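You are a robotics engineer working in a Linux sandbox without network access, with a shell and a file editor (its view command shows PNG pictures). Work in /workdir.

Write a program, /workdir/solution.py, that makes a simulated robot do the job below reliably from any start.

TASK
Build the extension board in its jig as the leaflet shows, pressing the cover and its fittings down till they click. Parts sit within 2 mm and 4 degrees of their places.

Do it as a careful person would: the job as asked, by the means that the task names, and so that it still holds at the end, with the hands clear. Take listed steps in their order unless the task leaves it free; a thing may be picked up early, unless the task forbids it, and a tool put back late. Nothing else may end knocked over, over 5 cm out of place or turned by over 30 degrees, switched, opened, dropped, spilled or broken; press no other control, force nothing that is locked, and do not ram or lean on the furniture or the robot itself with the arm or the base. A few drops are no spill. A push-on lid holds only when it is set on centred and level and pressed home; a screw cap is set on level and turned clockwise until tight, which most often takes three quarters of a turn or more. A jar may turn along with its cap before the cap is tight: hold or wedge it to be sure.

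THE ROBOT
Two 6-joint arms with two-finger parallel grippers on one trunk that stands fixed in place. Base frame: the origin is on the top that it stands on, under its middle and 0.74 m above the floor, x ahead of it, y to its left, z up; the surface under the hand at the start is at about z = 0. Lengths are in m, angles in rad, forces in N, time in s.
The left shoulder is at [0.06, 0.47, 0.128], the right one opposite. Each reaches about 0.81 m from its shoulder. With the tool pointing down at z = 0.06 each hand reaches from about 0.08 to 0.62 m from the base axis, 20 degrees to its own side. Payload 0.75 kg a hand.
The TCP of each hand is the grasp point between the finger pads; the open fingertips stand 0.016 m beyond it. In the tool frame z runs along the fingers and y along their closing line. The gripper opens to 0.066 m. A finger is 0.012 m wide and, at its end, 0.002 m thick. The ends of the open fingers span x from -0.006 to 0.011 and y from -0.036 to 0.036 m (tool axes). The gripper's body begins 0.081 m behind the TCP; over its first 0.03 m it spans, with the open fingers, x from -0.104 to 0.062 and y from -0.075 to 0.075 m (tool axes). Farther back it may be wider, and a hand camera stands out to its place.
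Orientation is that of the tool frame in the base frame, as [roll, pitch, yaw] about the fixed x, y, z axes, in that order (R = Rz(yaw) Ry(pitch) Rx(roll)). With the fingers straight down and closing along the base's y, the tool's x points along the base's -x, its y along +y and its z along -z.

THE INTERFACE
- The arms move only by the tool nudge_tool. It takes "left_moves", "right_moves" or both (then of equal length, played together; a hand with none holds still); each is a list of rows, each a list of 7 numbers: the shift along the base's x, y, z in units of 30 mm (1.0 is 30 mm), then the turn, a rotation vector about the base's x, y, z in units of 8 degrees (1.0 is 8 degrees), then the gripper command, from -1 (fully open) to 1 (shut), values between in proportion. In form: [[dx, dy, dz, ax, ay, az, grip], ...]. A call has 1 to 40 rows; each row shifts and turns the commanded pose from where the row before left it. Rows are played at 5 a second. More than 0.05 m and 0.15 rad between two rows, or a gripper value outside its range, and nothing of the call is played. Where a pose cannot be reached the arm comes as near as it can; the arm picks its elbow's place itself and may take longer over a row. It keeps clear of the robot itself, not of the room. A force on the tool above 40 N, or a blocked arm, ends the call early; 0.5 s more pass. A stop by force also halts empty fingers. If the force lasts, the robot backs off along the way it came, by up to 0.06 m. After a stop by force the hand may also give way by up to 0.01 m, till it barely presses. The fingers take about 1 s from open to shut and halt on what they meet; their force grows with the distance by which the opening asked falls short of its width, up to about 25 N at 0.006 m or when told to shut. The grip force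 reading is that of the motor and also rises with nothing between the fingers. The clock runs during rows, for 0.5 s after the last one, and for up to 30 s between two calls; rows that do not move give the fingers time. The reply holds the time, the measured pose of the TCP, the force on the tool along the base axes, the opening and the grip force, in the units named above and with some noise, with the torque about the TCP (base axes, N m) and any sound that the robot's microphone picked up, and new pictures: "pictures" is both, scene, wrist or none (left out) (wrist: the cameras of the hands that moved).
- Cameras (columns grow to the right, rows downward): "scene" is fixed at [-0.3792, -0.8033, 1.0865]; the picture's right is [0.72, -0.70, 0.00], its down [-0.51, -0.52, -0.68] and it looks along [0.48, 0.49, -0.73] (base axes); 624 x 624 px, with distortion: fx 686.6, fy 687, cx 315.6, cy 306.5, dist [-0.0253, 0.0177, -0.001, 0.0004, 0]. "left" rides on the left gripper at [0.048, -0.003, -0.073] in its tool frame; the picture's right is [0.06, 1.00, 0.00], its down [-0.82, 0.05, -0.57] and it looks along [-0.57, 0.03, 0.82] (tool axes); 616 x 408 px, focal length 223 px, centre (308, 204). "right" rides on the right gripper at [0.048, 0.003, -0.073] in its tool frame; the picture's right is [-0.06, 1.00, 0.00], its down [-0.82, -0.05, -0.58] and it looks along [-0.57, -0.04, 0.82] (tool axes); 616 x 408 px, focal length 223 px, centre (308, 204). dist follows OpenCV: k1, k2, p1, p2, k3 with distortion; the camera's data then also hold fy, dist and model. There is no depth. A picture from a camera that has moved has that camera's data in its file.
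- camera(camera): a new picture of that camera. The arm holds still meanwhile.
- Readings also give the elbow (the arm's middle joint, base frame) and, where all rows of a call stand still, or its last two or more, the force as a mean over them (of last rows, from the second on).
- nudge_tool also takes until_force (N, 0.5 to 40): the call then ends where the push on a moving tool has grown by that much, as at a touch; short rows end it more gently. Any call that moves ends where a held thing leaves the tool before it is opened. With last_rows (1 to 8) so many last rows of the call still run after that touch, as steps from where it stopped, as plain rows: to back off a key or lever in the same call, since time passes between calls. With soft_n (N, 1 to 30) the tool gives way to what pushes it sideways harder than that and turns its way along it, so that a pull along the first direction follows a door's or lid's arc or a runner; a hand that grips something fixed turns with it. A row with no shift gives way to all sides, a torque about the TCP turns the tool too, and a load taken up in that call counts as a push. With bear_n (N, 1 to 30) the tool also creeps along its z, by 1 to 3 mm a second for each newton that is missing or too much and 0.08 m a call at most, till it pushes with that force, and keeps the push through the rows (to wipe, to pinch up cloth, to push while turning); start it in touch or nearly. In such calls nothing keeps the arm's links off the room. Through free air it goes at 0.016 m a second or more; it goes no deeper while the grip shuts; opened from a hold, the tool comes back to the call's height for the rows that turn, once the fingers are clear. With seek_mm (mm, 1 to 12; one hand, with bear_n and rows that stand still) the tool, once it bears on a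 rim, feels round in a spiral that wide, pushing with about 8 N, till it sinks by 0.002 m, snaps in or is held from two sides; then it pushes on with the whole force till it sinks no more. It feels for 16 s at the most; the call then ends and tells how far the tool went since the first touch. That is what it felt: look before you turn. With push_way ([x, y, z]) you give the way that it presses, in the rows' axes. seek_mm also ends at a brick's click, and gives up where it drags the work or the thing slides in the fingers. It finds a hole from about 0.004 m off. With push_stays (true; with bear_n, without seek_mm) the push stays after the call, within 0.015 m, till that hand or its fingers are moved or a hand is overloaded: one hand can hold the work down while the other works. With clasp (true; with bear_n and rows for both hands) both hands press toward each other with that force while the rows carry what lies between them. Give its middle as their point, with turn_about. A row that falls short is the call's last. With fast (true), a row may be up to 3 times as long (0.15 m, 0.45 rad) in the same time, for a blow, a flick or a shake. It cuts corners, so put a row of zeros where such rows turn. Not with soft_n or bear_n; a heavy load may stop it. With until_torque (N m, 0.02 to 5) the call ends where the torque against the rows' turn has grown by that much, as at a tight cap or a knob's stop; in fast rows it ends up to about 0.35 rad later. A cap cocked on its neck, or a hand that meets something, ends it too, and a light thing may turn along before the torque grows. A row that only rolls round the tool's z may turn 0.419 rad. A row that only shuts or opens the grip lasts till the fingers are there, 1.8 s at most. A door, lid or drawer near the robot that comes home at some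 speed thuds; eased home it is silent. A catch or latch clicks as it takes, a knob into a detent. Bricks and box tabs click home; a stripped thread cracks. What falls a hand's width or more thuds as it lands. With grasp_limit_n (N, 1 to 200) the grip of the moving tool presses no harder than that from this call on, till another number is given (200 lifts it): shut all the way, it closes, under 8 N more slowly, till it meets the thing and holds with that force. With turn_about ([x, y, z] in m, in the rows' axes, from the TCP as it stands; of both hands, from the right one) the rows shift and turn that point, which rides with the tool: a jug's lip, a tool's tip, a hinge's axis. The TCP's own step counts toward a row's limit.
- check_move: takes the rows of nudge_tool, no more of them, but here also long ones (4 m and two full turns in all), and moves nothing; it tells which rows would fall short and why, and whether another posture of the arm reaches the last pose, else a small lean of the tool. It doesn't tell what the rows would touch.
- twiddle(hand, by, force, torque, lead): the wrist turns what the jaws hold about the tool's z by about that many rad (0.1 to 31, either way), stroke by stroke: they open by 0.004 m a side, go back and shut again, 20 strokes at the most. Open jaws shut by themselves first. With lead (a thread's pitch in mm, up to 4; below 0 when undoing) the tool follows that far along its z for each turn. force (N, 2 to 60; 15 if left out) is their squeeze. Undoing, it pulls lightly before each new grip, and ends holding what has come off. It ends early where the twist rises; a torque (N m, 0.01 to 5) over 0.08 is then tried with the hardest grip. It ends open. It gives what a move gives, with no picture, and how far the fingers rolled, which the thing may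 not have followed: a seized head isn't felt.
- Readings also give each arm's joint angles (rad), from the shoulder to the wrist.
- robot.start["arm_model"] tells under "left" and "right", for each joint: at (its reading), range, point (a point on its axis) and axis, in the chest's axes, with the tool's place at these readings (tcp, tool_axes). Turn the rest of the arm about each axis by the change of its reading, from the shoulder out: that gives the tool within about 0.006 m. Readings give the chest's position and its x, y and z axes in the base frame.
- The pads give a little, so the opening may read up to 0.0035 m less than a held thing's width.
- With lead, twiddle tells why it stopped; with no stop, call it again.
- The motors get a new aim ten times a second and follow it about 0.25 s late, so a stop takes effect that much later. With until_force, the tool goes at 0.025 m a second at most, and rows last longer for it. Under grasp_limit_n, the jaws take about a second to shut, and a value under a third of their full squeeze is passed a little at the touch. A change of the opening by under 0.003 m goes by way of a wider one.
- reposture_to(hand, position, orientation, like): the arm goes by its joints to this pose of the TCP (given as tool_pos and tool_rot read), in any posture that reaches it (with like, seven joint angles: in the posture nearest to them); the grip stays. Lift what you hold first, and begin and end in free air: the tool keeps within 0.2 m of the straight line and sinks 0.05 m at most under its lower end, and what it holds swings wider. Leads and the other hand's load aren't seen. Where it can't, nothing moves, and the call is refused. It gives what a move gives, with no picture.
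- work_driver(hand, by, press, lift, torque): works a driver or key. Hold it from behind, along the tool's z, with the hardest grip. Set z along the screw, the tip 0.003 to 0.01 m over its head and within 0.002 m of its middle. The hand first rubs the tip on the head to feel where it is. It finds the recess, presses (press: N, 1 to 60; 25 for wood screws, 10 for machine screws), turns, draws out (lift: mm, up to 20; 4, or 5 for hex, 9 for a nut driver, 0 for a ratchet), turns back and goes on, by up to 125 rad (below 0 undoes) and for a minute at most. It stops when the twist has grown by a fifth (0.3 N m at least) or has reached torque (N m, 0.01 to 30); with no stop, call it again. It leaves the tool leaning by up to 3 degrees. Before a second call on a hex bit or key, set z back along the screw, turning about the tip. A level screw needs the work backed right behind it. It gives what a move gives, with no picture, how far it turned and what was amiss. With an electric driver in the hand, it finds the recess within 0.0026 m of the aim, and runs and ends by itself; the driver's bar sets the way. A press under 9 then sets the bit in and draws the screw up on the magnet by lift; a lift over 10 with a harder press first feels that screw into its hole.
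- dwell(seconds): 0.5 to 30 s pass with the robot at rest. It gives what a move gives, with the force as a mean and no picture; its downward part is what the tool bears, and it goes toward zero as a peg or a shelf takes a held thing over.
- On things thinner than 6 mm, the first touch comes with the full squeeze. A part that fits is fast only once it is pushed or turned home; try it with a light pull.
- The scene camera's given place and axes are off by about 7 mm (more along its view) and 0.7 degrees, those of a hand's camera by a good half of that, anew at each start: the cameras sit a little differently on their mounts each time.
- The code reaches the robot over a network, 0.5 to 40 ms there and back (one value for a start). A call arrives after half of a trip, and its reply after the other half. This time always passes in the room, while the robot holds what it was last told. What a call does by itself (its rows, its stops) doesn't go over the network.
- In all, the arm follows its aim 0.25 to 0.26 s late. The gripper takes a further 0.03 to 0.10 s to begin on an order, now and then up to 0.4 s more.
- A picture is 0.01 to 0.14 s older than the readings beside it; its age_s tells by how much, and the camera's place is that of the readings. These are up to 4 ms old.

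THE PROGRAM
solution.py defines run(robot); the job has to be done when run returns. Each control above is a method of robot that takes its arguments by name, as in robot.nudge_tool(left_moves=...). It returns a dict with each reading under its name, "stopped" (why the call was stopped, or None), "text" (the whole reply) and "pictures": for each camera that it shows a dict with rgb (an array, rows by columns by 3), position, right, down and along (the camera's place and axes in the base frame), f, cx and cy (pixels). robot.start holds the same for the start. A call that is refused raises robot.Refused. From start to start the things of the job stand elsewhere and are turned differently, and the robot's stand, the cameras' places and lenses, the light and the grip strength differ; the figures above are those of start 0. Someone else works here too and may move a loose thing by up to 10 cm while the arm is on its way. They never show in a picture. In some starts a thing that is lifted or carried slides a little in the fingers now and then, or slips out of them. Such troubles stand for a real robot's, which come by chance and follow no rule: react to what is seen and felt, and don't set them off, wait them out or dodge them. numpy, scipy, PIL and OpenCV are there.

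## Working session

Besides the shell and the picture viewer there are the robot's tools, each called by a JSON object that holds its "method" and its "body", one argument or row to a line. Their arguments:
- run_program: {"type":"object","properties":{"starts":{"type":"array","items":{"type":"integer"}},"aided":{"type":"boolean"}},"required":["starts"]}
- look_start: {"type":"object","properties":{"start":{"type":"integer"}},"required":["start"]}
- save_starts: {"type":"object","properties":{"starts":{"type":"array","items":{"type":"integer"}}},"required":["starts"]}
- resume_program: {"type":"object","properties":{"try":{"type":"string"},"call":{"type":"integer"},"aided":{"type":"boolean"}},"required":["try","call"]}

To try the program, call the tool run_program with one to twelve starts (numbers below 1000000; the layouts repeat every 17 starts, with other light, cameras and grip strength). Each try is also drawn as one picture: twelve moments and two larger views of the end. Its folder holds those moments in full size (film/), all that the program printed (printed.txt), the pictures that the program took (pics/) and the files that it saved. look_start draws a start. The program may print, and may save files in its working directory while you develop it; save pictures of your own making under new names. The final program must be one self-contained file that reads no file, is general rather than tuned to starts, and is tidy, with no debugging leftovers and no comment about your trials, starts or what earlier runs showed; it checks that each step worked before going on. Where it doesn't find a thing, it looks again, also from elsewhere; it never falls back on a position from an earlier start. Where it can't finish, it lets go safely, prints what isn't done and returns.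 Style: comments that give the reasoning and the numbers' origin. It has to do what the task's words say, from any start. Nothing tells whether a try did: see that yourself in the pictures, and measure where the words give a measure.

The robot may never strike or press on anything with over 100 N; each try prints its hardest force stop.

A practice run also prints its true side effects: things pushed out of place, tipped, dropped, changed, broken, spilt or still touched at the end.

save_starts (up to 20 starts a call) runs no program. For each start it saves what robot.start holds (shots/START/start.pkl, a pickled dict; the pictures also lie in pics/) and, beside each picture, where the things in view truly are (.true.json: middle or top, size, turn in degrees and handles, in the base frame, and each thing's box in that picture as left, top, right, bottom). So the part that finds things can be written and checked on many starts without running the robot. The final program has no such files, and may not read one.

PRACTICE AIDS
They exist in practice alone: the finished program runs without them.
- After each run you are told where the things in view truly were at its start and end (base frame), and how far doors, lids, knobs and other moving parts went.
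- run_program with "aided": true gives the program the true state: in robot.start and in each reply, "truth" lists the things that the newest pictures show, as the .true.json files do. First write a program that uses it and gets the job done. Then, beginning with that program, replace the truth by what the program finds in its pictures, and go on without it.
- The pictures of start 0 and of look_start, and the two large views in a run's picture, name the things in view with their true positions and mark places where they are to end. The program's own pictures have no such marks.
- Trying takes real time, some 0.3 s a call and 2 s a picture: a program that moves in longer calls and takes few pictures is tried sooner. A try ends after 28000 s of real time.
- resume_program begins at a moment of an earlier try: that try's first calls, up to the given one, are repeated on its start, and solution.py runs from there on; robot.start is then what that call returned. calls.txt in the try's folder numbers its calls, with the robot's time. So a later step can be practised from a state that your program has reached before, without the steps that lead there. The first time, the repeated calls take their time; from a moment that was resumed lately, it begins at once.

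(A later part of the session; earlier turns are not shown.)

```bash
cd /workdir && cat src/h_room.py
```

```text
from g_calibration import *
#<
# ---------------------------------------------------------------------------------------------
# The room as boxes, the hand as points, and the choice of grasps and ways that keep them apart.
# ---------------------------------------------------------------------------------------------

NEAR = 20       # mm beyond which an obstacle is of no concern
CRUISE = 40     # least height of a travelling hand: over any loose part, wherever it was put
# What stands of the robot on the table, as (x, y, radius, height): the mast, and for each arm its
# base plate and column.
FIXTURES = ((0, 0, 58, 110), (-25, 0, 57, 600),
            (40, 470, 108, 24), (60, 470, 72, 180), (40, -470, 108, 24), (60, -470, 72, 180))
# The robot itself keeps its hands out of this space round each column, as check_move tells.
SHUNNED = ((65, 470, 109, 78), (60, 470, 79, 195), (65, -470, 109, 78), (60, -470, 79, 195))
# The jig is part of the bench, which is therefore given in its frame: the middle and half size of the
# top and of the wall behind it, and the lamps' posts at its far corners.
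BENCH, WALL = ((0, 30), (600, 400)), ((0, 480), (1500, 50))
POSTS = ((575, 380), (-575, 380), (-645, 380))


class Thing:
    """One object with its best known pose."""

    def __init__(self, rest, T):
        self.kind, self.rest, self.T = rest.kind, rest, T
        self.sighting = None     # the best one: (arm, joint angles, pose in the camera)
        self.distance = np.inf   # from which that was taken
        self.merit = 0           # how well it has matched at best
        self.confirmed = None, 0  # the last picture that it was fitted to, and how well it matched
        self.lead = 0            # by how much its present turn has matched better than any other
        self.doubt = None        # if it may lie tilted: the covariance of its pose, in the base frame
        self.seat = None         # its pose in the board's frame, once it is built in


def box_points(low, high, spacing):
    """Points on the edges and faces of a box."""
    axes = [np.linspace(a, b, int((b - a) / spacing) + 2) for a, b in zip(low, high)]
    points = np.stack(np.meshgrid(*axes), -1).reshape(-1, 3)
    return points[((points == low) | (points == high)).any(1)]


# The gripper's rail, its two camera brackets and the wrist, within the stated outline, and the back of
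# the camera's housing, which stands out of it.
GRIPPER = np.vstack([box_points(low, high, 22) for low, high in (
    ((-28, -76, -111), (28, 76, -66)), ((-104, -26, -125), (64, 26, -72)), ((-45, -45, -230), (45, 45, -125)),
    ((64, -22, -100), (78, 22, -80)))])


@functools.lru_cache(64)
def hand_points(gap):
    points = [GRIPPER]
    for side, (mesh, place) in zip(FINGERS, finger_body(gap)):
        root, tip = carry(place, mesh.faces[0][0][::-1]), carry(place, mesh.faces[-1][0])
        for share in (0, 0.07, 0.14, 0.22, 0.31, 0.42, 0.55, 0.75, 1):
            ring = tip + share * (root - tip)
            points += [ring, (ring + np.roll(ring, 1, 0)) / 2]
        points.append(carriage_corners(gap, side))
    return np.vstack(points)


def load_points(kind):
    return box_points(kind.mesh.low, kind.mesh.high, 14)


def overlap(a, b):
    """Whether two parts are taken to lie deep in each other."""
    def share(inner, outer):
        mesh, points = outer.kind.mesh, carry(inv(outer.T) @ inner.T @ inv(inner.rest.T), inner.rest.probes - 3 * Z)
        return ((points > mesh.low - 3) & (points < mesh.high + 1)).all(1).mean()

    stacked = a.kind is not b.kind and (a.kind in (SHELL, COVER) or b.kind in (SHELL, COVER))
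    return bool(a.kind.grips and b.kind.grips) and not stacked and max(share(a, b), share(b, a)) > 0.4


class Room:
    def __init__(self):
        self.things, self.random = [], np.random.default_rng(0)

    def holds(self, points, margin=10):
        """Whether these points lie on the bench, within the stretch that the arms serve."""
        held = (np.abs(points[:, :2] - (320, 0)) < (350, 740)).all(1)
        for jig in self.loose(JIG):
            held &= (np.abs(carry(inv(jig.T), points[:, :3])[:, :2] - BENCH[0]) + margin < BENCH[1]).all(1)
        return held

    def fixtures(self):
        return FIXTURES + tuple((*carry(jig.T, [x, y, 0])[:2], 18, 900) for jig in self.loose(JIG) for x, y in POSTS)

    def loose(self, kind):
        return [thing for thing in self.things if thing.kind is kind and thing.seat is None]

    def built(self):
        return [thing for thing in self.things if thing.seat is not None]

    def height(self, points, kind):
        """The height at which a part's foot would rest at these points."""
        height = np.zeros(len(points))
        for thing in self.things if kind.grips else ():
            if thing.kind in (STAND, BLOCK, JIG) or thing.kind in (SHELL, COVER) and thing.seat is not None:
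                low, high = thing.kind.mesh.blocks[0]
                local = carry(inv(thing.T), points[:, :3])[:, :2]
                over = ((local > low[:2]) & (local < high[:2])).all(1)
                sunk = 0
                if thing.kind is RACKS.get(kind):  # a strip fits its slot only with its middle at the slot's
                    sunk = SLOT * (np.abs(local[over, 0]) < 45) if thing.kind is STAND else kind.depth
                height[over] = np.maximum(height[over], thing.T[2, 3] + high[2] - sunk)
        return height

    def dropped(self, kind, T):
        """The pose in which a part comes to lie from T: over all else, with its middle lowest."""
        mesh = kind.mesh
        middle = carry(T, (mesh.low + mesh.high) / 2)
        points = np.vstack([carry(T, mesh.corners + share * (mesh.successors - mesh.corners)) - middle
                            for share in np.arange(0, 1, min(12 / kind.radius, 0.5))])
        # A brush of 1.5 mm with an edge may be an error of the position, so the part is shrunk by that.
        inner = (points @ T[:3, :3] * (1 - 3 / (mesh.high - mesh.low))) @ T[:3, :3].T + middle
        sky = View.from_above(1)
        below = [(thing.kind.mesh, inv(sky.camera) @ thing.T) for thing in self.things
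                 if thing.kind is not LEAFLET and (thing.kind is not kind or thing.seat is not None)]
        ground = np.maximum(sky.camera[2, 3] - sky.cast(below, sky.project(carry(inv(sky.camera), inner)))[1], 0)
        z, a, b = optimize.linprog([1, 0, 0], -np.c_[np.ones(len(points)), points[:, :2]], points[:, 2] - ground,
                                   bounds=[(0, None), (-0.6, 0.6), (-0.6, 0.6)]).x
        return pose(np.r_[middle[:2], z], rot(np.arctan([b, -a, 0]))) @ pose(-middle) @ T

    def obstacles(self, skip=()):
        """Boxes, some with rounded upright edges: (pose of the middle, half size, rounding)."""
        boxes = [(flat(x, y), (0, 0, height), radius) for x, y, radius, height in self.fixtures() + SHUNNED]
        boxes += [(jig.T @ flat(*WALL[0]), (*WALL[1], 900), 0) for jig in self.loose(JIG)]
        for thing in self.things:
            if thing.kind is LEAFLET:  # its leaning face and its prop, 8 mm thicker than they are
                face = thing.T @ pose(turn=rot(-X * LEAFLET_LEAN))
                boxes += [(face @ pose((0, 5, 153)), (218, 13, 161), 0),
                          (thing.T @ pose((0, 140, 0)), (218, 61, 150), 0)]
            elif thing not in skip:
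                boxes += [(thing.T @ pose((low + high) / 2), (high - low) / 2, 0)
                          for low, high in thing.kind.mesh.blocks]
        return Obstacles(boxes)

    def free_spots(self, thing, rest):
        """Poses on bare table near a thing, with 25 mm round it for the fingers."""
        corners = carry(rest.T, thing.kind.mesh.corners)
        half = np.r_[corners.max(0)[:2] + 15, 0]
        ground, obstacles = box_points(5 * Z - half, 5 * Z + half, 12), self.obstacles([thing])
        places = [(x, y) for x in range(120, 500, 30) for y in range(-570, 571, 30)]
        spots = []
        for x, y in sorted(places, key=lambda place: np.linalg.norm(thing.T[:2, 3] - place)):
            yaw = self.random.uniform(0, np.pi)
            for turn in (yaw, yaw + QUARTER):
                points = carry(flat(x, y, 0, turn), ground)
                if (obstacles.gaps(points)[1:] > 10).all() and self.holds(points, 60).all():
                    spots += [flat(x, y, 0, turn + half_turn) @ rest.T for half_turn in (0, np.pi)]
            if len(spots) >= (80 if rest.upright else 8):
                break
        return spots


class Obstacles:
    def __init__(self, boxes):
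        poses, self.halves, self.roundings = (np.array(column, float) for column in zip(*boxes))
        self.turns, self.middles = poses[:, :3, :3], poses[:, :3, 3]
        self.extents = np.einsum("bij,bj->bi", np.abs(self.turns), self.halves) + NEAR + self.roundings[:, None]

    def gaps(self, points):
        """The points' least distance from the table and from each box near them."""
        gaps, low, high = [points[:, 2].min()], points.min(0), points.max(0)
        for b in np.flatnonzero(((self.middles - self.extents < high) & (self.middles + self.extents > low)).all(1)):
            near = points[(np.abs(points - self.middles[b]) < self.extents[b]).all(1)]
            if len(near):
                out = np.abs((near - self.middles[b]) @ self.turns[b]) - self.halves[b]
                side = (np.hypot(*np.maximum(out[:, :2], 0).T) + np.minimum(out[:, :2].max(1), 0)
                        - self.roundings[b])
                out = np.c_[side, out[:, 2]]
                gaps.append((np.hypot(*np.maximum(out, 0).T) + np.minimum(out.max(1), 0)).min())
        return np.array(gaps)

    def crowding(self, points):
        """A cost that is slight for gaps over 4 mm and grows steeply as they close."""
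        return np.exp(np.minimum((2 - self.gaps(points)) / 1.2, 12)).sum()

    def opening(self, tool, width):
        """(cost, opening) of the fingers round a part: they like 8 mm a side and make do with 3.5."""
        openings = [(penalty, min(width + extra, WIDEST)) for extra, penalty in ((16, 0), (12, 0.1), (7, 0.7))]
        return min((penalty + self.crowding(carry(tool, hand_points(opening))), opening)
                   for penalty, opening in openings)


def raised(T, height):
    return pose(Z * height) @ T


def joint_path(arm, corners):
    """Joint angles through these postures, in rows of at most 25 mm and 0.11 rad."""
    path = []
    for a, b in zip(corners, corners[1:]):
        poses = [arm.tool_at(a + share * (b - a)) for share in np.linspace(0, 1, 5)]
        steps = np.array([to_twist(inv(p) @ q) for p, q in zip(poses, poses[1:])])
        count = int(4 * max(np.linalg.norm(steps[:, :3], axis=1).max() / 25,
                            np.linalg.norm(steps[:, 3:], axis=1).max() / 0.11) + 0.99)
        path += [a + (b - a) * k / count for k in range(1, count + 1)]
    return path or corners[-1:]


def plan_way(arm, goal, obstacles, points):
    """The shortest of many ways to a pose that keeps `points` of the tool 15 mm off everything."""
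    random = np.random.default_rng(0)

    def clearance(path):
        cloud = np.vstack([carry(arm.tool_at(q), points) for q in path])
        return min(obstacles.gaps(cloud).min(), cloud[:, 2].min() - CRUISE + 15)

    def above(T, q, height):
        higher = arm.joints(arm.within_reach(raised(T, height))) if height > 0 else q
        return q + wrap(higher - q)

    # From close quarters the way leads straight up first; into them, straight down.
    ends = (arm.tool, arm.q), (goal, arm.joints(goal))
    clear = [max((above(T, q, height) for height in range(0, 90, 10)), key=lambda q: min(clearance([q]), 12))
             for T, q in ends]
    wanted, heights = min(15, clearance(clear) - 2), [arm.tool_at(q)[2, 3] for q in clear]
    ways = [clear]
    for level in min(heights) + np.arange(0, 200, 12):
        up, down = (above(T, q, max(level, height) - T[2, 3]) for (T, q), height in zip(ends, heights))
        ways.append([up, down])
        for _ in range(12):
            # Detours, with the wrist's roll done early, late or at a spot where a long part has room.
            waist = (up[0] + down[0]) / 2 + random.uniform(-1, 1) * (abs(up[0] - down[0]) / 2 + 0.3)
            place = arm.shoulder * [1, 1, 0] + rot(Z * waist) @ [random.uniform(190, 520), 0, level]
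            via = arm.joints(arm.within_reach(pose(place, DOWN)))
            rolls = [np.r_[via[:5], up[5] + share * (down[5] - up[5])]
                     for share in np.sort(np.clip(random.uniform(-0.7, 1.7, 2), 0, 1))]
            ways.append([up, *rolls, down])

    def length(corners):
        places = [arm.tool_at(q)[:3, 3] for q in (clear[0], *corners, clear[1])]
        return np.linalg.norm(np.diff(places, axis=0) * [1, 1, 2], axis=1).sum()

    best = (-np.inf, None)
    for corners in sorted(ways, key=length):
        room = clearance(joint_path(arm, [clear[0], *corners, clear[1]]))
        best = max(best, (room, corners), key=lambda entry: entry[0])
        if best[0] >= wanted:
            break
    if best[0] < min(wanted, 3):
        raise Setback(f"the {arm.hand} arm has no clear way")
    return joint_path(arm, [arm.q, *best[1], ends[1][1]])


class Grasp:
    """One way to hold a part: `tool` is the tool's pose in the part's frame."""

    def __init__(self, tips, turn, width, lean, cost):
        self.width, self.cost = width, cost
        self.tool = pose(tips, rot(Z * turn) @ rot(Y * lean) @ DOWN) @ pose(-FINGERTIP)


@functools.cache
def grasps_of(kind, upright):
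    """An upright part is held as it will be built in; a fallen one anyhow, by its upper part."""
    if upright:
        slides = np.array([0, -0.5, 0.5, -1, 1]) * kind.slide if kind.slide else [0]
        # The corner of a leaning fingertip, 5 mm from its middle, hangs lower.
        return [Grasp(kind.grip_at + [slide, 0, 5 * abs(np.sin(lean))], turn + flip, width, lean, (slide / 35) ** 2)
                for turn, width in kind.grips for flip in (0, np.pi)
                for lean in np.arange(-36, 37, 6) * DEG for slide in slides]
    grips = [(QUARTER, 16)] if kind in STRIPS.values() else kind.grips  # a strip's tab, by its ends
    return [Grasp(kind.grip_at + 4 * Z - rot(Z * (turn + flip)) @ rot(Y * lean) @ Z * depth,
                  turn + flip, width, lean, cost)
            for turn, width in grips for flip in (0, np.pi) for lean in np.arange(-180, 180, 5) * DEG
            for depth, cost in ((3, 0), (1, 1.5), (-1, 5))]


def strain(arm, T):
    """A cost for leaning, for working near a joint's end, and for doing again what has gone wrong."""
    lean = np.pi - tilt_of(T)
    if lean > 56 * DEG:  # the gripper's body would meet the table
        return np.inf
    spare = min(arm.spare(T), arm.spare(raised(T, 30)))
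    repeats = sum(np.linalg.norm((T - other)[:2, 3]) < 70 and np.trace(T[:3, :3] @ other[:3, :3].T) > 2.85
                  for other in arm.mishaps)  # a trace of 2.85 is a turn of 22 degrees
    return np.inf if spare < 0.03 else 0.06 / spare + (lean / (17 * DEG)) ** 2 + 0.4 * repeats ** 3


Transfer = collections.namedtuple("Transfer", "cost arm grasp tool opening target")
NO_TRANSFER = Transfer(np.inf, *[None] * 5)


def plan_transfer(arms, thing, targets, obstacles, kept=None):
    """The best way to bring a thing to one of `targets`.

    A change from the `kept` one needs new pictures. These scatter more for a fallen part, so the
    change has to gain more there.
    """
    options = []
    for arm, grasp in itertools.product(arms, grasps_of(thing.kind, thing.rest.upright)):
        tool = thing.T @ grasp.tool
        cost = grasp.cost + strain(arm, tool)
        if kept and arm is kept.arm and (apart(tool, kept.tool) < [15, 10 * DEG]).all():
            cost -= 1 if thing.rest.upright else 4
        if cost < np.inf:
            options += [(cost + strain(arm, T @ grasp.tool), arm, grasp, T) for T in targets]

    taking = functools.cache(lambda grasp: obstacles.opening(thing.T @ grasp.tool, grasp.width))
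    best = NO_TRANSFER
    for cost, arm, grasp, T in sorted(options, key=lambda option: option[0]):
        if cost >= best.cost:
            break
        cost += taking(grasp)[0]
        if cost < best.cost:
            cost += obstacles.opening(raised(T, 2.5 * thing.kind.clicks) @ grasp.tool, grasp.width)[0]
        if cost < best.cost:
            best = Transfer(cost, arm, grasp, thing.T @ grasp.tool, taking(grasp)[1], T)
    return best
```

```bash
cd /workdir && ls runs/057_start145 && grep -n "EV\|lost\|^.*new \|plan " runs/057_start145/trace.txt | tail -70 | cut -c1-200
```

```text
calls.txt
film
film.png
log.pkl
pics
printed.txt
solution.py
trace.txt
139:37 plan red strip right 0.22 24 [451.8 -391.4 0.0] [50.0 0.0 -30.0 -0.0 -0.0 -180.0] [183.6 -8.1 14.4]
143:39 plan red strip right -0.78 24 [451.3 -390.5 0.0] [50.0 0.0 -30.0 -0.0 -0.0 -180.0] [183.3 -8.0 14.0]
147:40 plan red strip right -0.78 24 [451.3 -390.6 0.0] [50.0 0.0 -30.0 -0.0 -0.0 -180.0] [183.3 -8.0 14.0]
173:62 plan green strip right 0.66 24 [41.8 -314.0 0.0] [5.6 0.0 -30.0 9.4 0.0 -179.8] [199.7 -7.4 13.9]
177:63 plan green strip right -0.34 24 [42.7 -314.9 0.0] [5.6 0.0 -30.0 9.4 0.0 -179.8] [199.7 -7.4 13.9]
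179:64 plan green strip right -0.34 24 [42.8 -315.0 0.0] [5.6 0.0 -30.0 9.4 0.0 -179.8] [199.7 -7.4 13.9]
197:77 EV seek None (-0.00 -0.00 -0.00)
198:78 EV eased stop (-1.30 -4.10 -1.60)
200:80 EV adrift [-0.5 -9.7 8.0 -0.7 -14.0 -4.0]
206:81 plan black strip right 0.36 24 [197.7 -281.3 5.0] [-42.0 0.0 -30.0 -0.0 -0.0 -180.0] [215.2 -7.4 14.1]
209:82 plan black strip right -0.64 24 [197.3 -280.1 5.0] [-42.0 0.0 -30.0 -0.0 -0.0 -180.0] [215.2 -7.4 14.1]
212:83 plan black strip right -0.64 24 [197.4 -280.6 5.0] [-42.0 0.0 -30.0 -0.0 -0.0 -180.0] [215.7 -7.4 14.0]
235:98 plan terminal block left 1.35 34 [110.8 63.4 0.0] [-0.0 4.0 -25.0 0.0 0.0 -90.0] [200.7 115.8 14.0]
239:100 plan terminal block left 0.32 34 [111.7 64.2 0.0] [-0.0 4.0 -25.0 0.0 0.0 -90.0] [199.2 114.6 14.8]
243:101 plan terminal block left 0.32 34 [111.9 64.5 0.0] [-0.0 4.0 -25.0 0.0 0.0 -90.0] [199.4 114.9 14.5]
283:125 plan cover right 0.30 66 [323.7 18.4 0.0] [4.0 0.0 -26.5 -0.0 -0.0 -180.0] [200.8 22.4 22.4]
291:127 plan cover right -0.70 66 [325.1 19.4 0.0] [4.0 0.0 -26.5 -0.0 -0.0 -180.0] [200.7 23.1 22.0]
295:128 plan cover right -0.70 66 [325.2 19.8 0.0] [4.0 0.0 -26.5 -0.0 -0.0 -180.0] [201.0 23.3 22.0]
318:150 plan socket right 10.63 47 [203.7 -446.5 0.0] [0.0 -11.2 -24.9 -23.5 23.5 87.8] [201.7 62.2 38.9]
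321:151 lost socket -0.59 1.00 [203.7 -446.4 0.0]
322:151 EV setback socket hover the socket is not where it was
363:161 new socket 5 0.87 [552.2 -171.6 24.5]
367:161 new socket 1 0.83 [496.9 -171.3 25.1]
369:161 plan socket left 1.72 62 [104.6 -24.9 0.0] [7.1 0.0 -26.4 18.8 0.0 -179.0] [201.1 62.5 39.0]
379:163 plan socket left 0.73 62 [105.6 -26.3 0.0] [7.1 0.0 -26.4 18.8 0.0 -179.0] [200.8 62.1 39.0]
389:164 plan socket left 0.72 62 [105.4 -26.0 0.0] [7.1 0.0 -26.4 18.8 0.0 -179.0] [201.3 61.8 39.0]
408:179 EV seek and): it sank and bears again, or is (-0.00 0.00 -0.01)
409:180 EV eased stop (-0.40 2.50 -0.10)
411:182 EV adrift [-0.2 -0.9 -2.6 2.2 -2.0 0.9]
419:190 plan socket right 4.74 58 [418.5 -247.6 0.0] [-10.0 0.0 -25.6 0.0 24.0 0.0] [199.9 15.2 39.7]
443:192 plan socket right 3.80 58 [418.3 -247.8 0.0] [-10.0 0.0 -25.6 0.0 24.0 0.0] [200.4 15.4 39.0]
462:193 plan socket right 3.81 58 [418.2 -247.8 0.0] [-10.0 0.0 -25.6 0.0 24.0 0.0] [200.4 15.4 39.0]
486:217 plan socket right 0.45 62 [360.9 -380.2 0.0] [4.0 0.0 -26.5 -0.0 -0.0 -180.0] [199.3 -30.5 39.2]
495:218 plan socket right -0.55 62 [361.7 -380.3 0.0] [4.0 0.0 -26.5 -0.0 -0.0 -180.0] [199.5 -30.7 39.0]
503:219 plan socket right -0.55 62 [361.1 -380.6 0.0] [4.0 0.0 -26.5 -0.0 -0.0 -180.0] [199.5 -30.7 39.0]
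537:241 plan socket right 5838.57 47 [459.9 -173.1 22.6] [-0.0 11.2 -27.7 42.9 -42.9 82.4] [420.0 -270.0 0.0]
558:242 EV setback socket hover the socket cannot be taken where it lies
599:245 plan socket right 871.04 53 [551.9 -171.6 23.7] [-14.5 0.0 -23.8 0.0 45.0 0.0] [390.0 -300.0 0.0]
623:246 EV setback socket hover the socket cannot be taken where it lies
639:248 new socket 1 0.87 [570.2 -165.0 28.5]
661:249 plan socket right 162808.75 56 [570.2 -165.0 28.5] [-0.0 11.2 -27.7 42.9 -42.9 82.4] [390.0 -240.0 0.0]
662:251 EV setback socket hover the right arm was stopped in row 32 (right hand): the force on the tool passed its limit at 40 N (the readings are from after the stop); the commanded pose is now the m
664:252 EV adrift [-1.2 -3.8 -14.0 -1.5 4.2 -1.7]
701:254 plan socket right 5.10 56 [543.6 -204.9 22.8] [-0.0 12.5 -11.0 69.3 69.3 -69.3] [489.4 -271.0 22.9]
723:255 plan socket right 39.11 52 [540.8 -161.2 22.3] [-0.0 14.5 -23.8 35.2 35.2 -84.9] [360.0 -270.0 0.0]
735:257 lost socket 0.41 1.00 [540.8 -161.2 22.3]
747:257 EV setback socket hover the socket is not where it was
805:261 new socket 1 0.82 [574.5 -147.7 24.6]
827:262 plan socket right 163262.01 47 [574.5 -147.7 24.6] [-0.0 13.7 -25.1 31.3 31.3 -86.0] [450.0 -300.0 0.0]
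837:263 lost socket 0.33 1.00 [574.5 -147.7 24.6]
847:263 EV setback socket hover the socket is not where it was
915:270 new socket 4 0.96 [555.3 242.1 20.6]
943:271 plan socket left 138968.69 53 [554.3 248.7 30.1] [9.4 0.0 -29.1 31.3 0.0 -177.3] [390.0 390.0 0.0]
970:272 EV setback socket hover the socket cannot be taken where it lies
986:274 new socket 4 0.98 [571.3 242.0 22.8]
1015:275 plan socket left 479.18 53 [570.3 248.9 31.4] [9.4 0.0 -29.1 31.3 0.0 -177.3] [390.0 420.0 0.0]
1042:276 EV setback socket hover the socket cannot be taken where it lies
1058:278 new socket 4 0.92 [573.1 241.2 21.8]
1088:279 plan socket left 2618.59 53 [563.2 244.2 28.8] [9.4 0.0 -29.1 31.3 0.0 -177.3] [420.0 450.0 0.0]
1115:280 EV setback socket hover the socket cannot be taken where it lies
1134:282 new socket 4 0.95 [574.4 239.0 21.0]
1163:283 plan socket left 238.48 53 [568.0 244.1 30.2] [9.4 0.0 -29.1 31.3 0.0 -177.3] [390.0 360.0 0.0]
1188:284 new socket 4 0.93 [531.5 234.8 23.6]
1190:284 EV setback socket hover the socket cannot be taken where it lies
1207:286 new socket 1 1.01 [572.2 268.9 18.3]
1233:287 lost to overlap pilot lens [424.9 261.4 0.0]
1234:287 new pilot lens 0 0.99 [424.7 261.3 0.0]
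1238:287 plan socket left 234.75 53 [533.3 240.3 30.9] [9.4 0.0 -29.1 31.3 0.0 -177.3] [390.0 420.0 0.0]
1261:288 new socket 4 1.00 [490.5 243.7 15.8]
1262:288 EV setback socket hover the socket cannot be taken where it lies
```

```bash
cd /workdir && cat sheet2.py && ls runs/057_start145/pics | grep png | tr '\n' ' ' | cut -c1-3000; sed -n 318,369p runs/057_start145/trace.txt | cut -c1-170
```

```text
"""sheet2.py RUN FROM TO OUT [cols] [w]: contact sheet of a run's pictures"""
import sys,glob,os,cv2,numpy as np
run,a,b,out=sys.argv[1],int(sys.argv[2]),int(sys.argv[3]),sys.argv[4]
cols=int(sys.argv[5]) if len(sys.argv)>5 else 6; w=int(sys.argv[6]) if len(sys.argv)>6 else 260
fs=[f for f in sorted(glob.glob(f'runs/{run}/pics/*.png')) if a<=int(os.path.basename(f)[:3])<=b]
h=w*408//616; T=[]
for f in fs:
    im=cv2.resize(cv2.imread(f),(w,h),interpolation=cv2.INTER_AREA); cv2.putText(im,os.path.basename(f)[:5],(3,14),0,.5,(0,255,255),1); T.append(im)
while len(T)%cols: T.append(np.zeros_like(T[0]))
cv2.imwrite(out,np.vstack([np.hstack(T[i:i+cols]) for i in range(0,len(T),cols)]))
000_left.png 000_right.png 000_scene.png 001_left.png 002_left.png 004_right.png 005_right.png 010_left.png 011_left.png 013_left.png 015_left.png 017_left.png 020_right.png 021_right.png 023_right.png 025_right.png 026_right.png 029_left.png 031_left.png 032_left.png 034_left.png 042_left.png 043_left.png 045_left.png 053_left.png 057_right.png 058_right.png 066_right.png 067_right.png 069_right.png 085_right.png 087_right.png 088_right.png 094_right.png 095_right.png 097_right.png 108_right.png 109_right.png 111_right.png 116_right.png 117_right.png 119_right.png 128_right.png 130_left.png 132_left.png 138_left.png 139_left.png 141_left.png 154_left.png 155_left.png 156_left.png 157_left.png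 158_left.png 161_right.png 162_right.png 170_right.png 171_right.png 172_right.png 179_right.png 187_right.png 190_right.png 192_right.png 194_right.png 195_right.png 197_right.png 198_right.png 199_right.png 201_left.png 203_left.png 209_left.png 210_left.png 211_left.png 222_left.png 233_right.png 234_right.png 239_right.png 242_right.png 243_right.png 249_right.png 260_right.png 262_right.png 267_right.png 268_right.png 269_right.png 277_right.png 285_right.png 286_right.png 288_right.png 289_right.png 291_right.png 293_right.png 294_right.png 295_right.png 299_right.png 300_right.png 301_right.png 304_right.png 306_right.png 307_right.png 308_right.png 309_right.png 310_right.png 313_right.png 315_right.png 316_right.png 318_left.png 319_left.png 320_left.png 323_left.png 324_left.png 325_left.png 327_left.png 328_left.png 329_left.png 332_left.png 333_left.png 334_left.png 336_left.png 337_left.png 338_left.png 
150 plan socket right 10.63 47 [203.7 -446.5 0.0] [0.0 -11.2 -24.9 -23.5 23.5 87.8] [201.7 62.2 38.9]
151 fit strip stand 0 0.71 0.58 449 12.30 [231.4 -286.4 0.0]
151 reject socket 0 0.25 0.01 139 2.33 [203.7 -446.4 0.0]
151 lost socket -0.59 1.00 [203.7 -446.4 0.0]
151 EV setback socket hover the socket is not where it was
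151 == socket 379.80
153 fit strip stand 0 0.64 0.62 482 13.63 [232.4 -282.1 0.0]
153 fit strip stand 0 0.64 0.62 481 13.69 [233.1 -282.8 0.0]
157 reg 0.45 446 [0.4 -2.3 -1.2 -0.1 -0.1 0.1]
157 board 0.40 325 [-0.7 0.1 -0.0 0.0 0.0 -0.1]
157 fit strip stand 0 0.68 0.65 439 27.29 [230.2 -279.1 0.0]
157 reject socket 0 0.57 0.24 54 0.02 [553.5 -184.3 0.0]
157 reject socket 0 0.54 0.16 53 0.12 [460.1 -187.8 0.0]
157 reject socket 0 0.47 0.14 54 0.12 [501.5 -186.7 0.0]
157 reject fuse holder 0 0.30 0.15 11 0.51 [471.8 -206.5 0.0]
157 reject fuse holder 0 0.29 0.20 16 0.78 [533.7 -204.9 0.0]
157 reject fuse holder 0 0.27 0.34 16 1.36 [421.1 -204.0 0.0]
158 reg 0.59 55 [-0.0 -1.5 0.3 -0.1 0.0 0.1]
158 board 0.00 0 [-0.7 0.1 0.0 -0.0 -0.0 -0.1]
158 fit leaflet 0 0.77 0.45 429 52.70 [403.6 26.5 0.0]
158 fit strip stand 0 0.77 0.52 574 39.65 [230.2 -279.6 0.0]
158 reject socket 0 0.50 0.26 53 0.03 [553.6 -176.4 0.0]
158 reject socket 0 0.45 0.16 56 0.05 [516.9 -178.7 0.0]
158 reject socket 0 0.37 0.20 47 0.10 [490.2 -181.0 0.0]
159 reg 0.41 845 [-0.3 -1.1 -0.2 0.1 0.0 0.1]
159 board 0.37 538 [-0.6 -0.1 -0.1 -0.0 -0.0 -0.2]
159 fit leaflet 0 0.68 0.53 287 61.67 [407.8 27.6 0.0]
159 fit strip stand 0 0.74 0.69 438 54.12 [231.5 -279.9 0.0]
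159 fit socket 0 0.92 0.75 95 6.53 [418.9 -247.1 0.0]
159 reject socket 0 0.52 0.25 62 0.01 [562.4 -174.1 0.0]
159 reject socket 0 0.44 0.16 65 0.03 [484.1 -178.0 0.0]
159 reject socket 0 0.38 0.14 64 0.04 [534.9 -177.8 0.0]
160 reg 0.52 465 [-0.6 0.1 -0.2 0.0 0.0 0.0]
160 board 0.54 179 [-0.6 -0.1 -0.0 0.0 0.0 -0.1]
160 fit leaflet 0 0.62 0.55 212 69.65 [407.6 24.6 0.0]
160 fit strip stand 0 0.72 0.64 445 67.56 [232.7 -279.4 0.0]
161 reg 0.00 0 [0.0 0.0 0.0 0.0 0.0 0.0]
161 fit strip stand 0 0.72 0.53 240 8.18 [230.3 -279.7 0.0]
161 reject socket 1 0.55 0.30 95 2.91 [518.3 -175.1 22.9]
161 fit socket 1 0.48 0.34 95 3.27 [548.2 -174.8 22.9]
161 reject socket 2 0.39 0.28 96 0.23 [566.4 -182.0 18.9]
161 reject socket 3 0.52 0.28 82 2.50 [521.0 -194.2 22.9]
161 fit socket 3 0.48 0.34 96 3.35 [547.5 -173.2 22.9]
161 fit socket 4 0.57 0.30 81 2.72 [555.5 -189.0 19.9]
161 fit socket 5 0.55 0.32 89 3.05 [556.1 -171.6 19.9]
161 new socket 5 0.87 [552.2 -171.6 24.5]
161 fit socket 1 0.50 0.33 90 3.15 [498.8 -176.7 22.9]
161 reject socket 3 0.36 0.25 84 2.34 [505.1 -196.1 22.9]
161 reject socket 4 0.35 0.25 95 2.46 [507.1 -196.0 19.9]
161 new socket 1 0.83 [496.9 -171.3 25.1]
161 reject fuse holder 0 0.29 0.16 26 0.84 [169.1 -411.9 0.0]
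161 plan socket left 1.72 62 [104.6 -24.9 0.0] [7.1 0.0 -26.4 18.8 0.0 -179.0] [201.1 62.5 39.0]
```

```bash
cd /workdir && cat dev.py && cat src/i_search.py
```

```text
"""Development helpers: logging proxy."""
import pickle, time, copy, numpy as np
class Logged:
    def __init__(s,robot):
        s._r=robot; s.Refused=robot.Refused; s.start=robot.start; s.log=[('start',{},s._slim(robot.start),None)]; s.note=None
    def _slim(s,r):
        r=dict(r)
        if r.get('pictures'):
            import cv2
            r['pictures']={c:{**{a:b for a,b in p.items() if a!='rgb'},'png':cv2.imencode('.png',np.ascontiguousarray(p['rgb']))[1]} for c,p in r['pictures'].items()}
        return r
    def __getattr__(s,n):
        def f(**k):
            try: r=s._drop(k) if n=='nudge_tool' and s._due(k) else getattr(s._r,n)(**k)
            except s.Refused as e:
                s.log.append((n,k,{'refused':str(e)},None)); raise
            s.log.append((n,copy.deepcopy(k),s._slim(r),copy.deepcopy(s.note() if callable(s.note) else s.note))); return r
        return f
    def _due(s,k):
        job=s.__dict__.get('job')
        if not job or job.phase!='carry' or not job.active.held or job.active.hand+'_moves' not in k: return False
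        step=13-len(job.pending())
        if step not in s.drops: return False
        s.drops.remove(step); return True
    def _drop(s,k):
        """test of the recovery: the fingers open somewhere on the way"""
        key=s.job.active.hand+'_moves'; rows=k[key]; n=int(s.rng.integers(1,len(rows)+1))
        g=max(1-2*(s.job.active.gap+12)/66,-1)
        s._r.nudge_tool(**{key:rows[:n]},pictures='none'); s._r.nudge_tool(**{key:[[0]*6+[g]]*4},pictures='none')
        r=dict(s._r.nudge_tool(**{key:[[0]*6+[1]]*6},pictures='none')); r['stopped']=f'dropped for test in row {n} of {len(rows)}'
        return r
    def save(s): pickle.dump(s.log,open('log.pkl','wb'))
def load(run):
    import cv2
    L=pickle.load(open(f'/workdir/runs/{run}/log.pkl','rb'))
    class P(dict):
        def __missing__(s,k):
            if k=='rgb': return cv2.imdecode(s['png'],1)
            raise KeyError(k)
    for n,k,r,_ in L:
        if r.get('pictures'): r['pictures']={c:P(p) for c,p in r['pictures'].items()}
    return L
TRACE=[None,None]
def fmt(a):
    if isinstance(a,(float,np.floating)): return '%.2f'%a
    if isinstance(a,np.ndarray): return '['+' '.join('%.1f'%x for x in a.ravel())+']'
    if isinstance(a,(tuple,list)): return '('+' '.join(fmt(x) for x in a)+')'
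    return str(a)
def trace(*a):
    if TRACE[0]: print(len(TRACE[1].log)-1,*[fmt(x) for x in a],file=TRACE[0],flush=True)
def tw(T):
    from scipy.spatial.transform import Rotation
    return np.r_[T[:3,3],Rotation.from_matrix(T[:3,:3]).as_rotvec(degrees=True)]
def devrun(robot,Job):
    import traceback
    robot=Logged(robot); TRACE[:]=open('trace.txt','w'),robot; t0=time.process_time()
    try:
        s=Job(robot); s.kind='survey'
        import os
        if os.path.exists('/workdir/inject.txt'):
            count,*steps=map(int,open('/workdir/inject.txt').read().split())
            robot.rng=np.random.default_rng(int(robot.start['pictures']['left']['rgb'].sum())); robot.job=s
            robot.drops=list(robot.rng.choice(steps,count,replace=False))
        if os.path.exists('/workdir/reject.txt'):
            # the first verify of these kinds is made to fail; with 'deep', after a push through the catch
            words=open('/workdir/reject.txt').read().split(); todo=['socket','switch','pilot lens','fuse holder']; ver,ins=s.verify,s.insert
            deep=int(robot.start['pictures']['left']['rgb'].sum())%2
            def verify(arm,thing):
                if thing.kind.name in todo: todo.remove(thing.kind.name); trace('EV rejected on purpose'); return False
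                return ver(arm,thing)
            def insert(arm,place):
                ins(arm,place); k=arm.held[0].kind.name
                if k in todo and 'deep' in words and 'snap' not in arm.heard: arm.seek()
            s.verify,s.insert=verify,insert
        robot.note=lambda:(s.kind,s.phase,[(x.kind.name,x.T.copy(),x.seat) for x in s.room.things],[(a.offsets,a.mount,a.held and a.held[1],a.stand) for a in s.arms])
        s.run()
    except BaseException: trace('EV crash',traceback.format_exc()); print('crash')
    finally: trace('end',time.process_time()-t0); robot.save()
NAMES={'shell':'white lower shell','red strip':'red contact strip','green strip':'green contact strip','black strip':'black contact strip','cover':'blue cover','socket':'socket insert','switch':'switch module'}
def truth_of(thing,reply):
    """truth minus belief of a thing: centre (base axes), yaw, true tilt"""
    k=thing.kind; c=thing.T[:3,:3]@((k.mesh.low+k.mesh.high)/2)+thing.T[:3,3]
    ts=[t for t in reply.get('truth') or () if t['name']==NAMES.get(k.name,k.name)]
    if not ts: return None
    t=min(ts,key=lambda t:np.linalg.norm(1000*np.array(t['centre'])-c)); T=thing.T
    per=360/k.turns; y=(t['yaw']-np.degrees(np.arctan2(T[1,0]-T[0,1],T[0,0]+T[1,1]))+per/2)%per-per/2
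    return np.r_[1000*np.array(t['centre'])-c,y*(k.turns<3),t['tilt'],np.degrees(np.arccos(min(T[2,2],1)))]
from h_room import *
#<
# ---------------------------------------------------------------------------------------------
# Finding things. A pose is judged by probes: points on the thing's top, which should show its
# colours where nothing known explains them, and points round it, which should show what is known.
# ---------------------------------------------------------------------------------------------

def likeness(pixels, colour, ceiling=np.inf, slack=0.07, darkest=0.5, brightest=1.7):
    """1 for pixels that have this colour in some light; 0.6 where the hue is `slack` rad off.

    A channel that is at the `ceiling` may be brighter in truth, and so says nothing about the light.
    """
    free = colour * (pixels < ceiling)
    scale = np.clip(((pixels * free).sum(-1) + brightest) / ((colour * free).sum(-1) + 1), darkest, brightest)
    miss = ((pixels - np.minimum(scale[..., None] * colour, ceiling)) ** 2).sum(-1)
    return np.exp(-0.5 * miss / (16 + slack ** 2 * (pixels ** 2).sum(-1)))


def command(camera, places, radius=0):
    """How well a camera makes out things at these places: 0 too far or too slanting, 1 well."""
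    way = camera[:3, 3] - places[:, :3]
    distance = np.linalg.norm(way, axis=1)
    return np.clip(np.minimum((560 + radius / 2 - distance) / 160, (way[:, 2] / distance - 0.45) / 0.3), 0, 1)


class Rest:
    """One way for a thing to lie on a level surface: `T` is its pose over the point (0, 0, 0)."""

    def __init__(self, kind, turn):
        corners = kind.mesh.corners @ turn.T
        low, high = corners.min(0), corners.max(0)
        self.kind, self.upright, self.sideways = kind, turn[2, 2] > 0.9, abs(turn[2, 2]) < 0.1
        # A fallen part lies square unless it rests on a rocker, a tab or the edge of a flange.
        self.square = self.upright or not (kind in (SWITCH, *STRIPS.values()) or kind is SOCKET and self.sideways)
        self.T = pose(-np.r_[(low + high)[:2] / 2, low[2]], turn)
        half, self.top = (high - low)[:2] / 2, (high - low)[2]
        self.radius = np.linalg.norm(half)
        pitch = np.clip(self.radius / 100, 0.25, 0.7)  # about 200 pixels to its length
        eye = View.from_above(pitch)
        grid = np.stack(np.meshgrid(*[np.arange(-h, h) for h in half / pitch + 2]), -1)
        colour, depth, owner = eye.cast([(kind.mesh, inv(eye.camera) @ self.T)], grid.reshape(-1, 2))
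        self.palette, label = np.unique(colour.round(), axis=0, return_inverse=True)
        label = label.reshape(grid.shape[:2])
        inner = ndimage.distance_transform_edt(ndimage.morphological_gradient(label, 2) == 0) * pitch
        # Probes keep off the blurred borders, and small patches of colour get more than their share.
        height = np.where(owner == 0, eye.camera[2, 3] - depth, np.inf)
        weight = (np.minimum(inner + pitch / 2, 3).ravel() ** 2 * np.exp(np.minimum(height, 25) / 20)
                  * (height < 85) * (likeness(colour, TABLE, slack=0.02, darkest=0.3) < 0.9))
        weight /= np.sqrt(np.bincount(label.ravel(), weight) + 1e-9)[label.ravel()]
        chosen = np.searchsorted(np.cumsum(weight), (np.arange(PROBES) + 0.5) / PROBES * weight.sum())
        self.probes = carry(eye.camera, eye.rays(grid.reshape(-1, 2)[chosen]) * depth[chosen, None])
        self.labels = label.ravel()[chosen]
        # Each place round it is probed at its foot's height and at its top's: one of them is in sight.
        outline = oblong(*(2 * half + 8), 0, radius=min(half.min(), 6) + 3)
        run = np.r_[0, np.cumsum(np.linalg.norm(outline - np.roll(outline, -1, 0), axis=1))]
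        ring = np.transpose([np.interp(np.arange(RING) / RING * run[-1], run, np.r_[c, c[0]]) for c in outline.T])
        self.points = np.vstack([self.probes, ring, ring + Z * min(self.top, 30)])

    def place(self, T):
        """(x, y, z, yaw) of the spot that the thing lies on at pose T."""
        spot = T @ inv(self.T)
        return np.r_[spot[:3, 3], yaw_of(spot)]


PROBES, RING = 80, 24


@functools.cache
def rests_of(kind):
    """Upright first, then the ways in which a part may have fallen. Long ones don't stand on end."""
    turns = [0 * X]
    if kind.grips:
        turns += [X * QUARTER, X * np.pi]
    if kind.grips and kind.turns != ROUND:
        turns += [-X * QUARTER] + [Y * QUARTER, -Y * QUARTER] * int(kind.radius < 50)
    return [Rest(kind, rot(turn)) for turn in turns]


class Search:
    """Looks for things in one picture. `plain` is how well the known explains each pixel."""

    def __init__(self, view, room):
        self.view, self.room, self.scene = view, room, []
        self.random = np.random.default_rng(0)
        self.blind = view.hidden.copy()
        self.plain = likeness(view.rgb, np.float32(TABLE), view.ceiling, 0.033, 0.42)
        self.plain *= (view.rgb >= view.ceiling).sum(2) < 2  # those may as well belong to a white part
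        v, u = np.nonzero((self.plain < 0.7) & ~self.blind)
        eye, feet = view.camera[:3, 3], view.ground(np.c_[u, v], 0)
        for x, y, radius, height in room.fixtures():
            # The point of each ray, below the fixture's top, that comes nearest to its axis.
            way, off = eye[:2] - feet[:, :2], [x, y] - feet[:, :2]
            share = np.clip((way * off).sum(1) / (way * way).sum(1), 0, min(height / eye[2], 1))
            self.blind[v, u] |= np.hypot(*(off - share[:, None] * way).T) < radius + 5
        # The robot's outline is known only roughly, so whatever dark adjoins it is left out too.
        self.blind |= ndimage.binary_dilation(self.blind, iterations=12, mask=(view.rgb.max(2) < 75) & (self.plain < 0.7))
        self.spots, self.matches = np.nonzero((self.plain < 0.7) & ~self.blind), {}
        # Floor and walls lie outside the hull of the table's colour.
        table = cv2.findNonZero(cv2.erode(np.uint8((self.plain > 0.7) & ~self.blind), np.ones((7, 7))))
        self.table = np.zeros(self.blind.shape, np.uint8)
        if table is not None:
            cv2.fillConvexPoly(self.table, cv2.convexHull(table), 1)

    def match(self, colour):
        if tuple(colour) not in self.matches:
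            self.matches[tuple(colour)] = likeness(self.view.rgb[self.spots], colour, self.view.ceiling)
        return self.matches[tuple(colour)]

    def explain(self, items):
        """Takes in meshes with their poses in the camera, so that only what is new stands out."""
        view, (height, width) = self.view, self.blind.shape
        self.scene = self.scene + items
        grid = np.stack(np.meshgrid(np.arange(0, width, 2), np.arange(0, height, 2)), -1) + 0.5
        corners = view.project(np.vstack([carry(T, mesh.corners) for mesh, T in items]))
        inside = ((grid > corners.min(0) - 2) & (grid < corners.max(0) + 2)).all(-1)
        if not inside.any():
            return
        colour, owner = np.tile(np.float32(TABLE), inside.shape + (1,)), np.full(inside.shape, -1)
        colour[inside], _, owner[inside] = view.cast(items, grid[inside])
        near = cv2.resize(cv2.dilate(np.uint8(owner >= 0), np.ones((5, 5))), (width, height)) > 0
        if items[0][0] is LEAFLET.mesh:  # its drawings of the parts must not be taken for them
            self.blind |= near
            return
        tinted = colour.copy()
        for index in range(len(items)):  # the light and the exposure tint each thing a little
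            own = (owner == index) & ~self.blind[::2, ::2]
            if own.sum() > 200:
                gain = np.median(view.rgb[::2, ::2][own] / colour[own], axis=0) + 0.01
                tinted[owner == index] *= np.clip(gain / gain.mean(), 0.85, 1.15) * np.clip(gain.mean(), 0.7, 1.4)
        colour, tinted = (cv2.resize(image, (width, height)) for image in (colour, tinted))
        v, u = (index[near[self.spots]] for index in self.spots)
        for image, dv, du in ((colour, 0, 0), *((tinted, *step) for step in ((0, 0), (2, 0), (-2, 0), (0, 2), (0, -2)))):
            drawn = image[np.clip(v + dv, 0, height - 1), np.clip(u + du, 0, width - 1)]
            self.plain[v, u] = np.maximum(self.plain[v, u], likeness(view.rgb[v, u], drawn, view.ceiling, 0.06, 0.3, 1.6))
        self.plain[v, u] = np.maximum(self.plain[v, u], view.rgb[v, u].max(1) < 35)  # deep shadow

    def pixels(self, rest, places):
        """For each place (x, y, z, yaw), the rest's points as flat pixel indices, and which show."""
        view, (x, y, z) = self.view, np.float32(rest.points.T)
        place = np.float32(places).T[..., None]
        c, s = np.cos(place[3]), np.sin(place[3])
        world = (place[0] + c * x - s * y, place[1] + s * x + c * y, place[2] + z)
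        right, down, along = (row[3] + sum(a * b for a, b in zip(row, world))
                              for row in np.float32(inv(view.camera)[:3]))
        scale = np.float32(view.f) / np.maximum(along, 1)
        u, v = (np.int32(a * scale + np.float32(middle + 0.5)) for a, middle in zip((right, down), view.centre))
        shown = (u > 0) & (u < view.size[0]) & (v > 0) & (v < view.size[1])
        index = (v * view.size[0] + u) * shown
        return index, shown & ~self.blind.ravel()[index]

    def judge(self, rest, gains, places):
        """Each place's score, at most 1, and the share of its points that are in sight."""
        index, shown = self.pixels(rest, places)
        gain = (gains[rest.labels, index[:, :PROBES]] * shown[:, :PROBES]).sum(1)
        round_it = np.where(shown, self.plain.ravel()[index], -1)[:, PROBES:].reshape(-1, 2, RING).max(1)
        clutter = np.where(round_it < 0, 0, 1 - round_it).sum(1)
        top, ring = shown[:, :PROBES].mean(1), (round_it >= 0).mean(1)
        if rest.kind is LEAFLET:  # it hides what is round it
            clutter, ring = 0, top
        return (gain / PROBES / (top + 0.1) - 0.8 * clutter / RING / (ring + 0.1)) * 1.1, np.minimum(top, ring)

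    def locate(self, rest, least_share, near=None, within=8, tried=(), any_turn=False):
        """The best place, anywhere or `within` so many mm of a pose: (score, share in sight, pose)."""
        plain, random = self.plain[self.spots], self.random
        gains = np.tile(-0.6 * self.plain, (len(rest.palette), 1, 1))
        places = [np.zeros((0, 4))]
        for label in np.unique(rest.labels):
            gain = 0.25 + 0.75 * self.match(rest.palette[label]) - plain
            gains[label][self.spots] = np.maximum(gain, -0.6)
            # Guesses put a probe on a pixel of its colour, at any turn.
            v, u = (index[(gain > 0.6) & ~self.blind[self.spots]] for index in self.spots)
            feet = self.view.ground(np.c_[u, v], 0)
            fitting = (self.table[v, u] > 0) & self.room.holds(feet) & (command(self.view.camera, feet) > 0)
            if near is None and fitting.sum() > 5:
                probes = np.repeat(rest.probes[rest.labels == label], min(10 + fitting.sum() // 4, 25), 0)
                pick = random.choice(np.flatnonzero(fitting), len(probes))
                uv, yaw = np.c_[u[pick], v[pick]], random.uniform(-np.pi, np.pi, len(probes))
                if rest.kind is LEAFLET:  # it faces the robot
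                    yaw = yaw / 6 - QUARTER
                floor = self.room.height(self.view.ground(uv, probes[:, 2:]), rest.kind)
                spot = self.view.ground(uv, (probes[:, 2] + floor)[:, None])
                spot = spot[:, 0] + 1j * spot[:, 1] - (probes[:, 0] + 1j * probes[:, 1]) * np.exp(1j * yaw)
                places.append(np.c_[spot.real, spot.imag, floor, yaw])
        if near is not None:
            places.append(rest.place(near) + random.normal(size=(400, 4)) * random.uniform(0, 1, (400, 1))
                          * [within, within, 0, 0.1])
            places[-1][:, 3] += any_turn * random.uniform(-np.pi, np.pi, 400)
        places, gains = np.vstack(places), gains.reshape(len(gains), -1)
        # The best guesses breed, in ever finer steps. Unrelated ones are kept so as not to get stuck.
        for size in (0.12 * rest.radius + 2, 0.06 * rest.radius + 1.5, 0.02 * rest.radius + 1, 1, 0):
            places = places[self.room.holds(places) & (command(self.view.camera, places, rest.radius) > 0)]
            for T in tried:
                places = places[np.linalg.norm(places - rest.place(T), axis=1) > 25]
            places[:, 2] = self.room.height(places, rest.kind)
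            if not len(places):
                return 0, 0, None
            score, share = self.judge(rest, gains, places)
            # Where a picture leaves the place open, as along a half-seen part, the expected one wins.
            astray = 0 if near is None else np.linalg.norm((places - rest.place(near))[:, :2], axis=1) / within
            order = np.argsort(2 * np.maximum(least_share + 0.05 - share, 0) + 0.04 * astray - 0.2 * share - score)
            if not size or score[order[0]] < 0.05:
                break
            cells = np.round(places[order] / [3 * size, 3 * size, np.inf, 3 * size / rest.radius])
            places = places[order[np.sort(np.unique(cells[:200], axis=0, return_index=True)[1])[:12]]]
            # Copies turned end for end about the topmost probes keep a tab in place.
            pivot = rest.probes[rest.probes[:, 2] > rest.probes[:, 2].max() - 1, :2].mean(0) @ [1, 1j]
            shift = 2 * pivot * np.exp(1j * places[:3, 3])
            places = np.vstack([places, places[:3] + np.c_[shift.real, shift.imag, 0 * shift.real, np.pi + 0 * shift.real]])
            steps = random.normal(size=(360, 4)) * [size, size, 0, size / rest.radius]
            places = np.vstack([places, np.tile(places, (360, 1))[:360] + steps * random.uniform(0.2, 1, (360, 1))])
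        return score[order[0]], share[order[0]], flat(*places[order[0]]) @ rest.T
```

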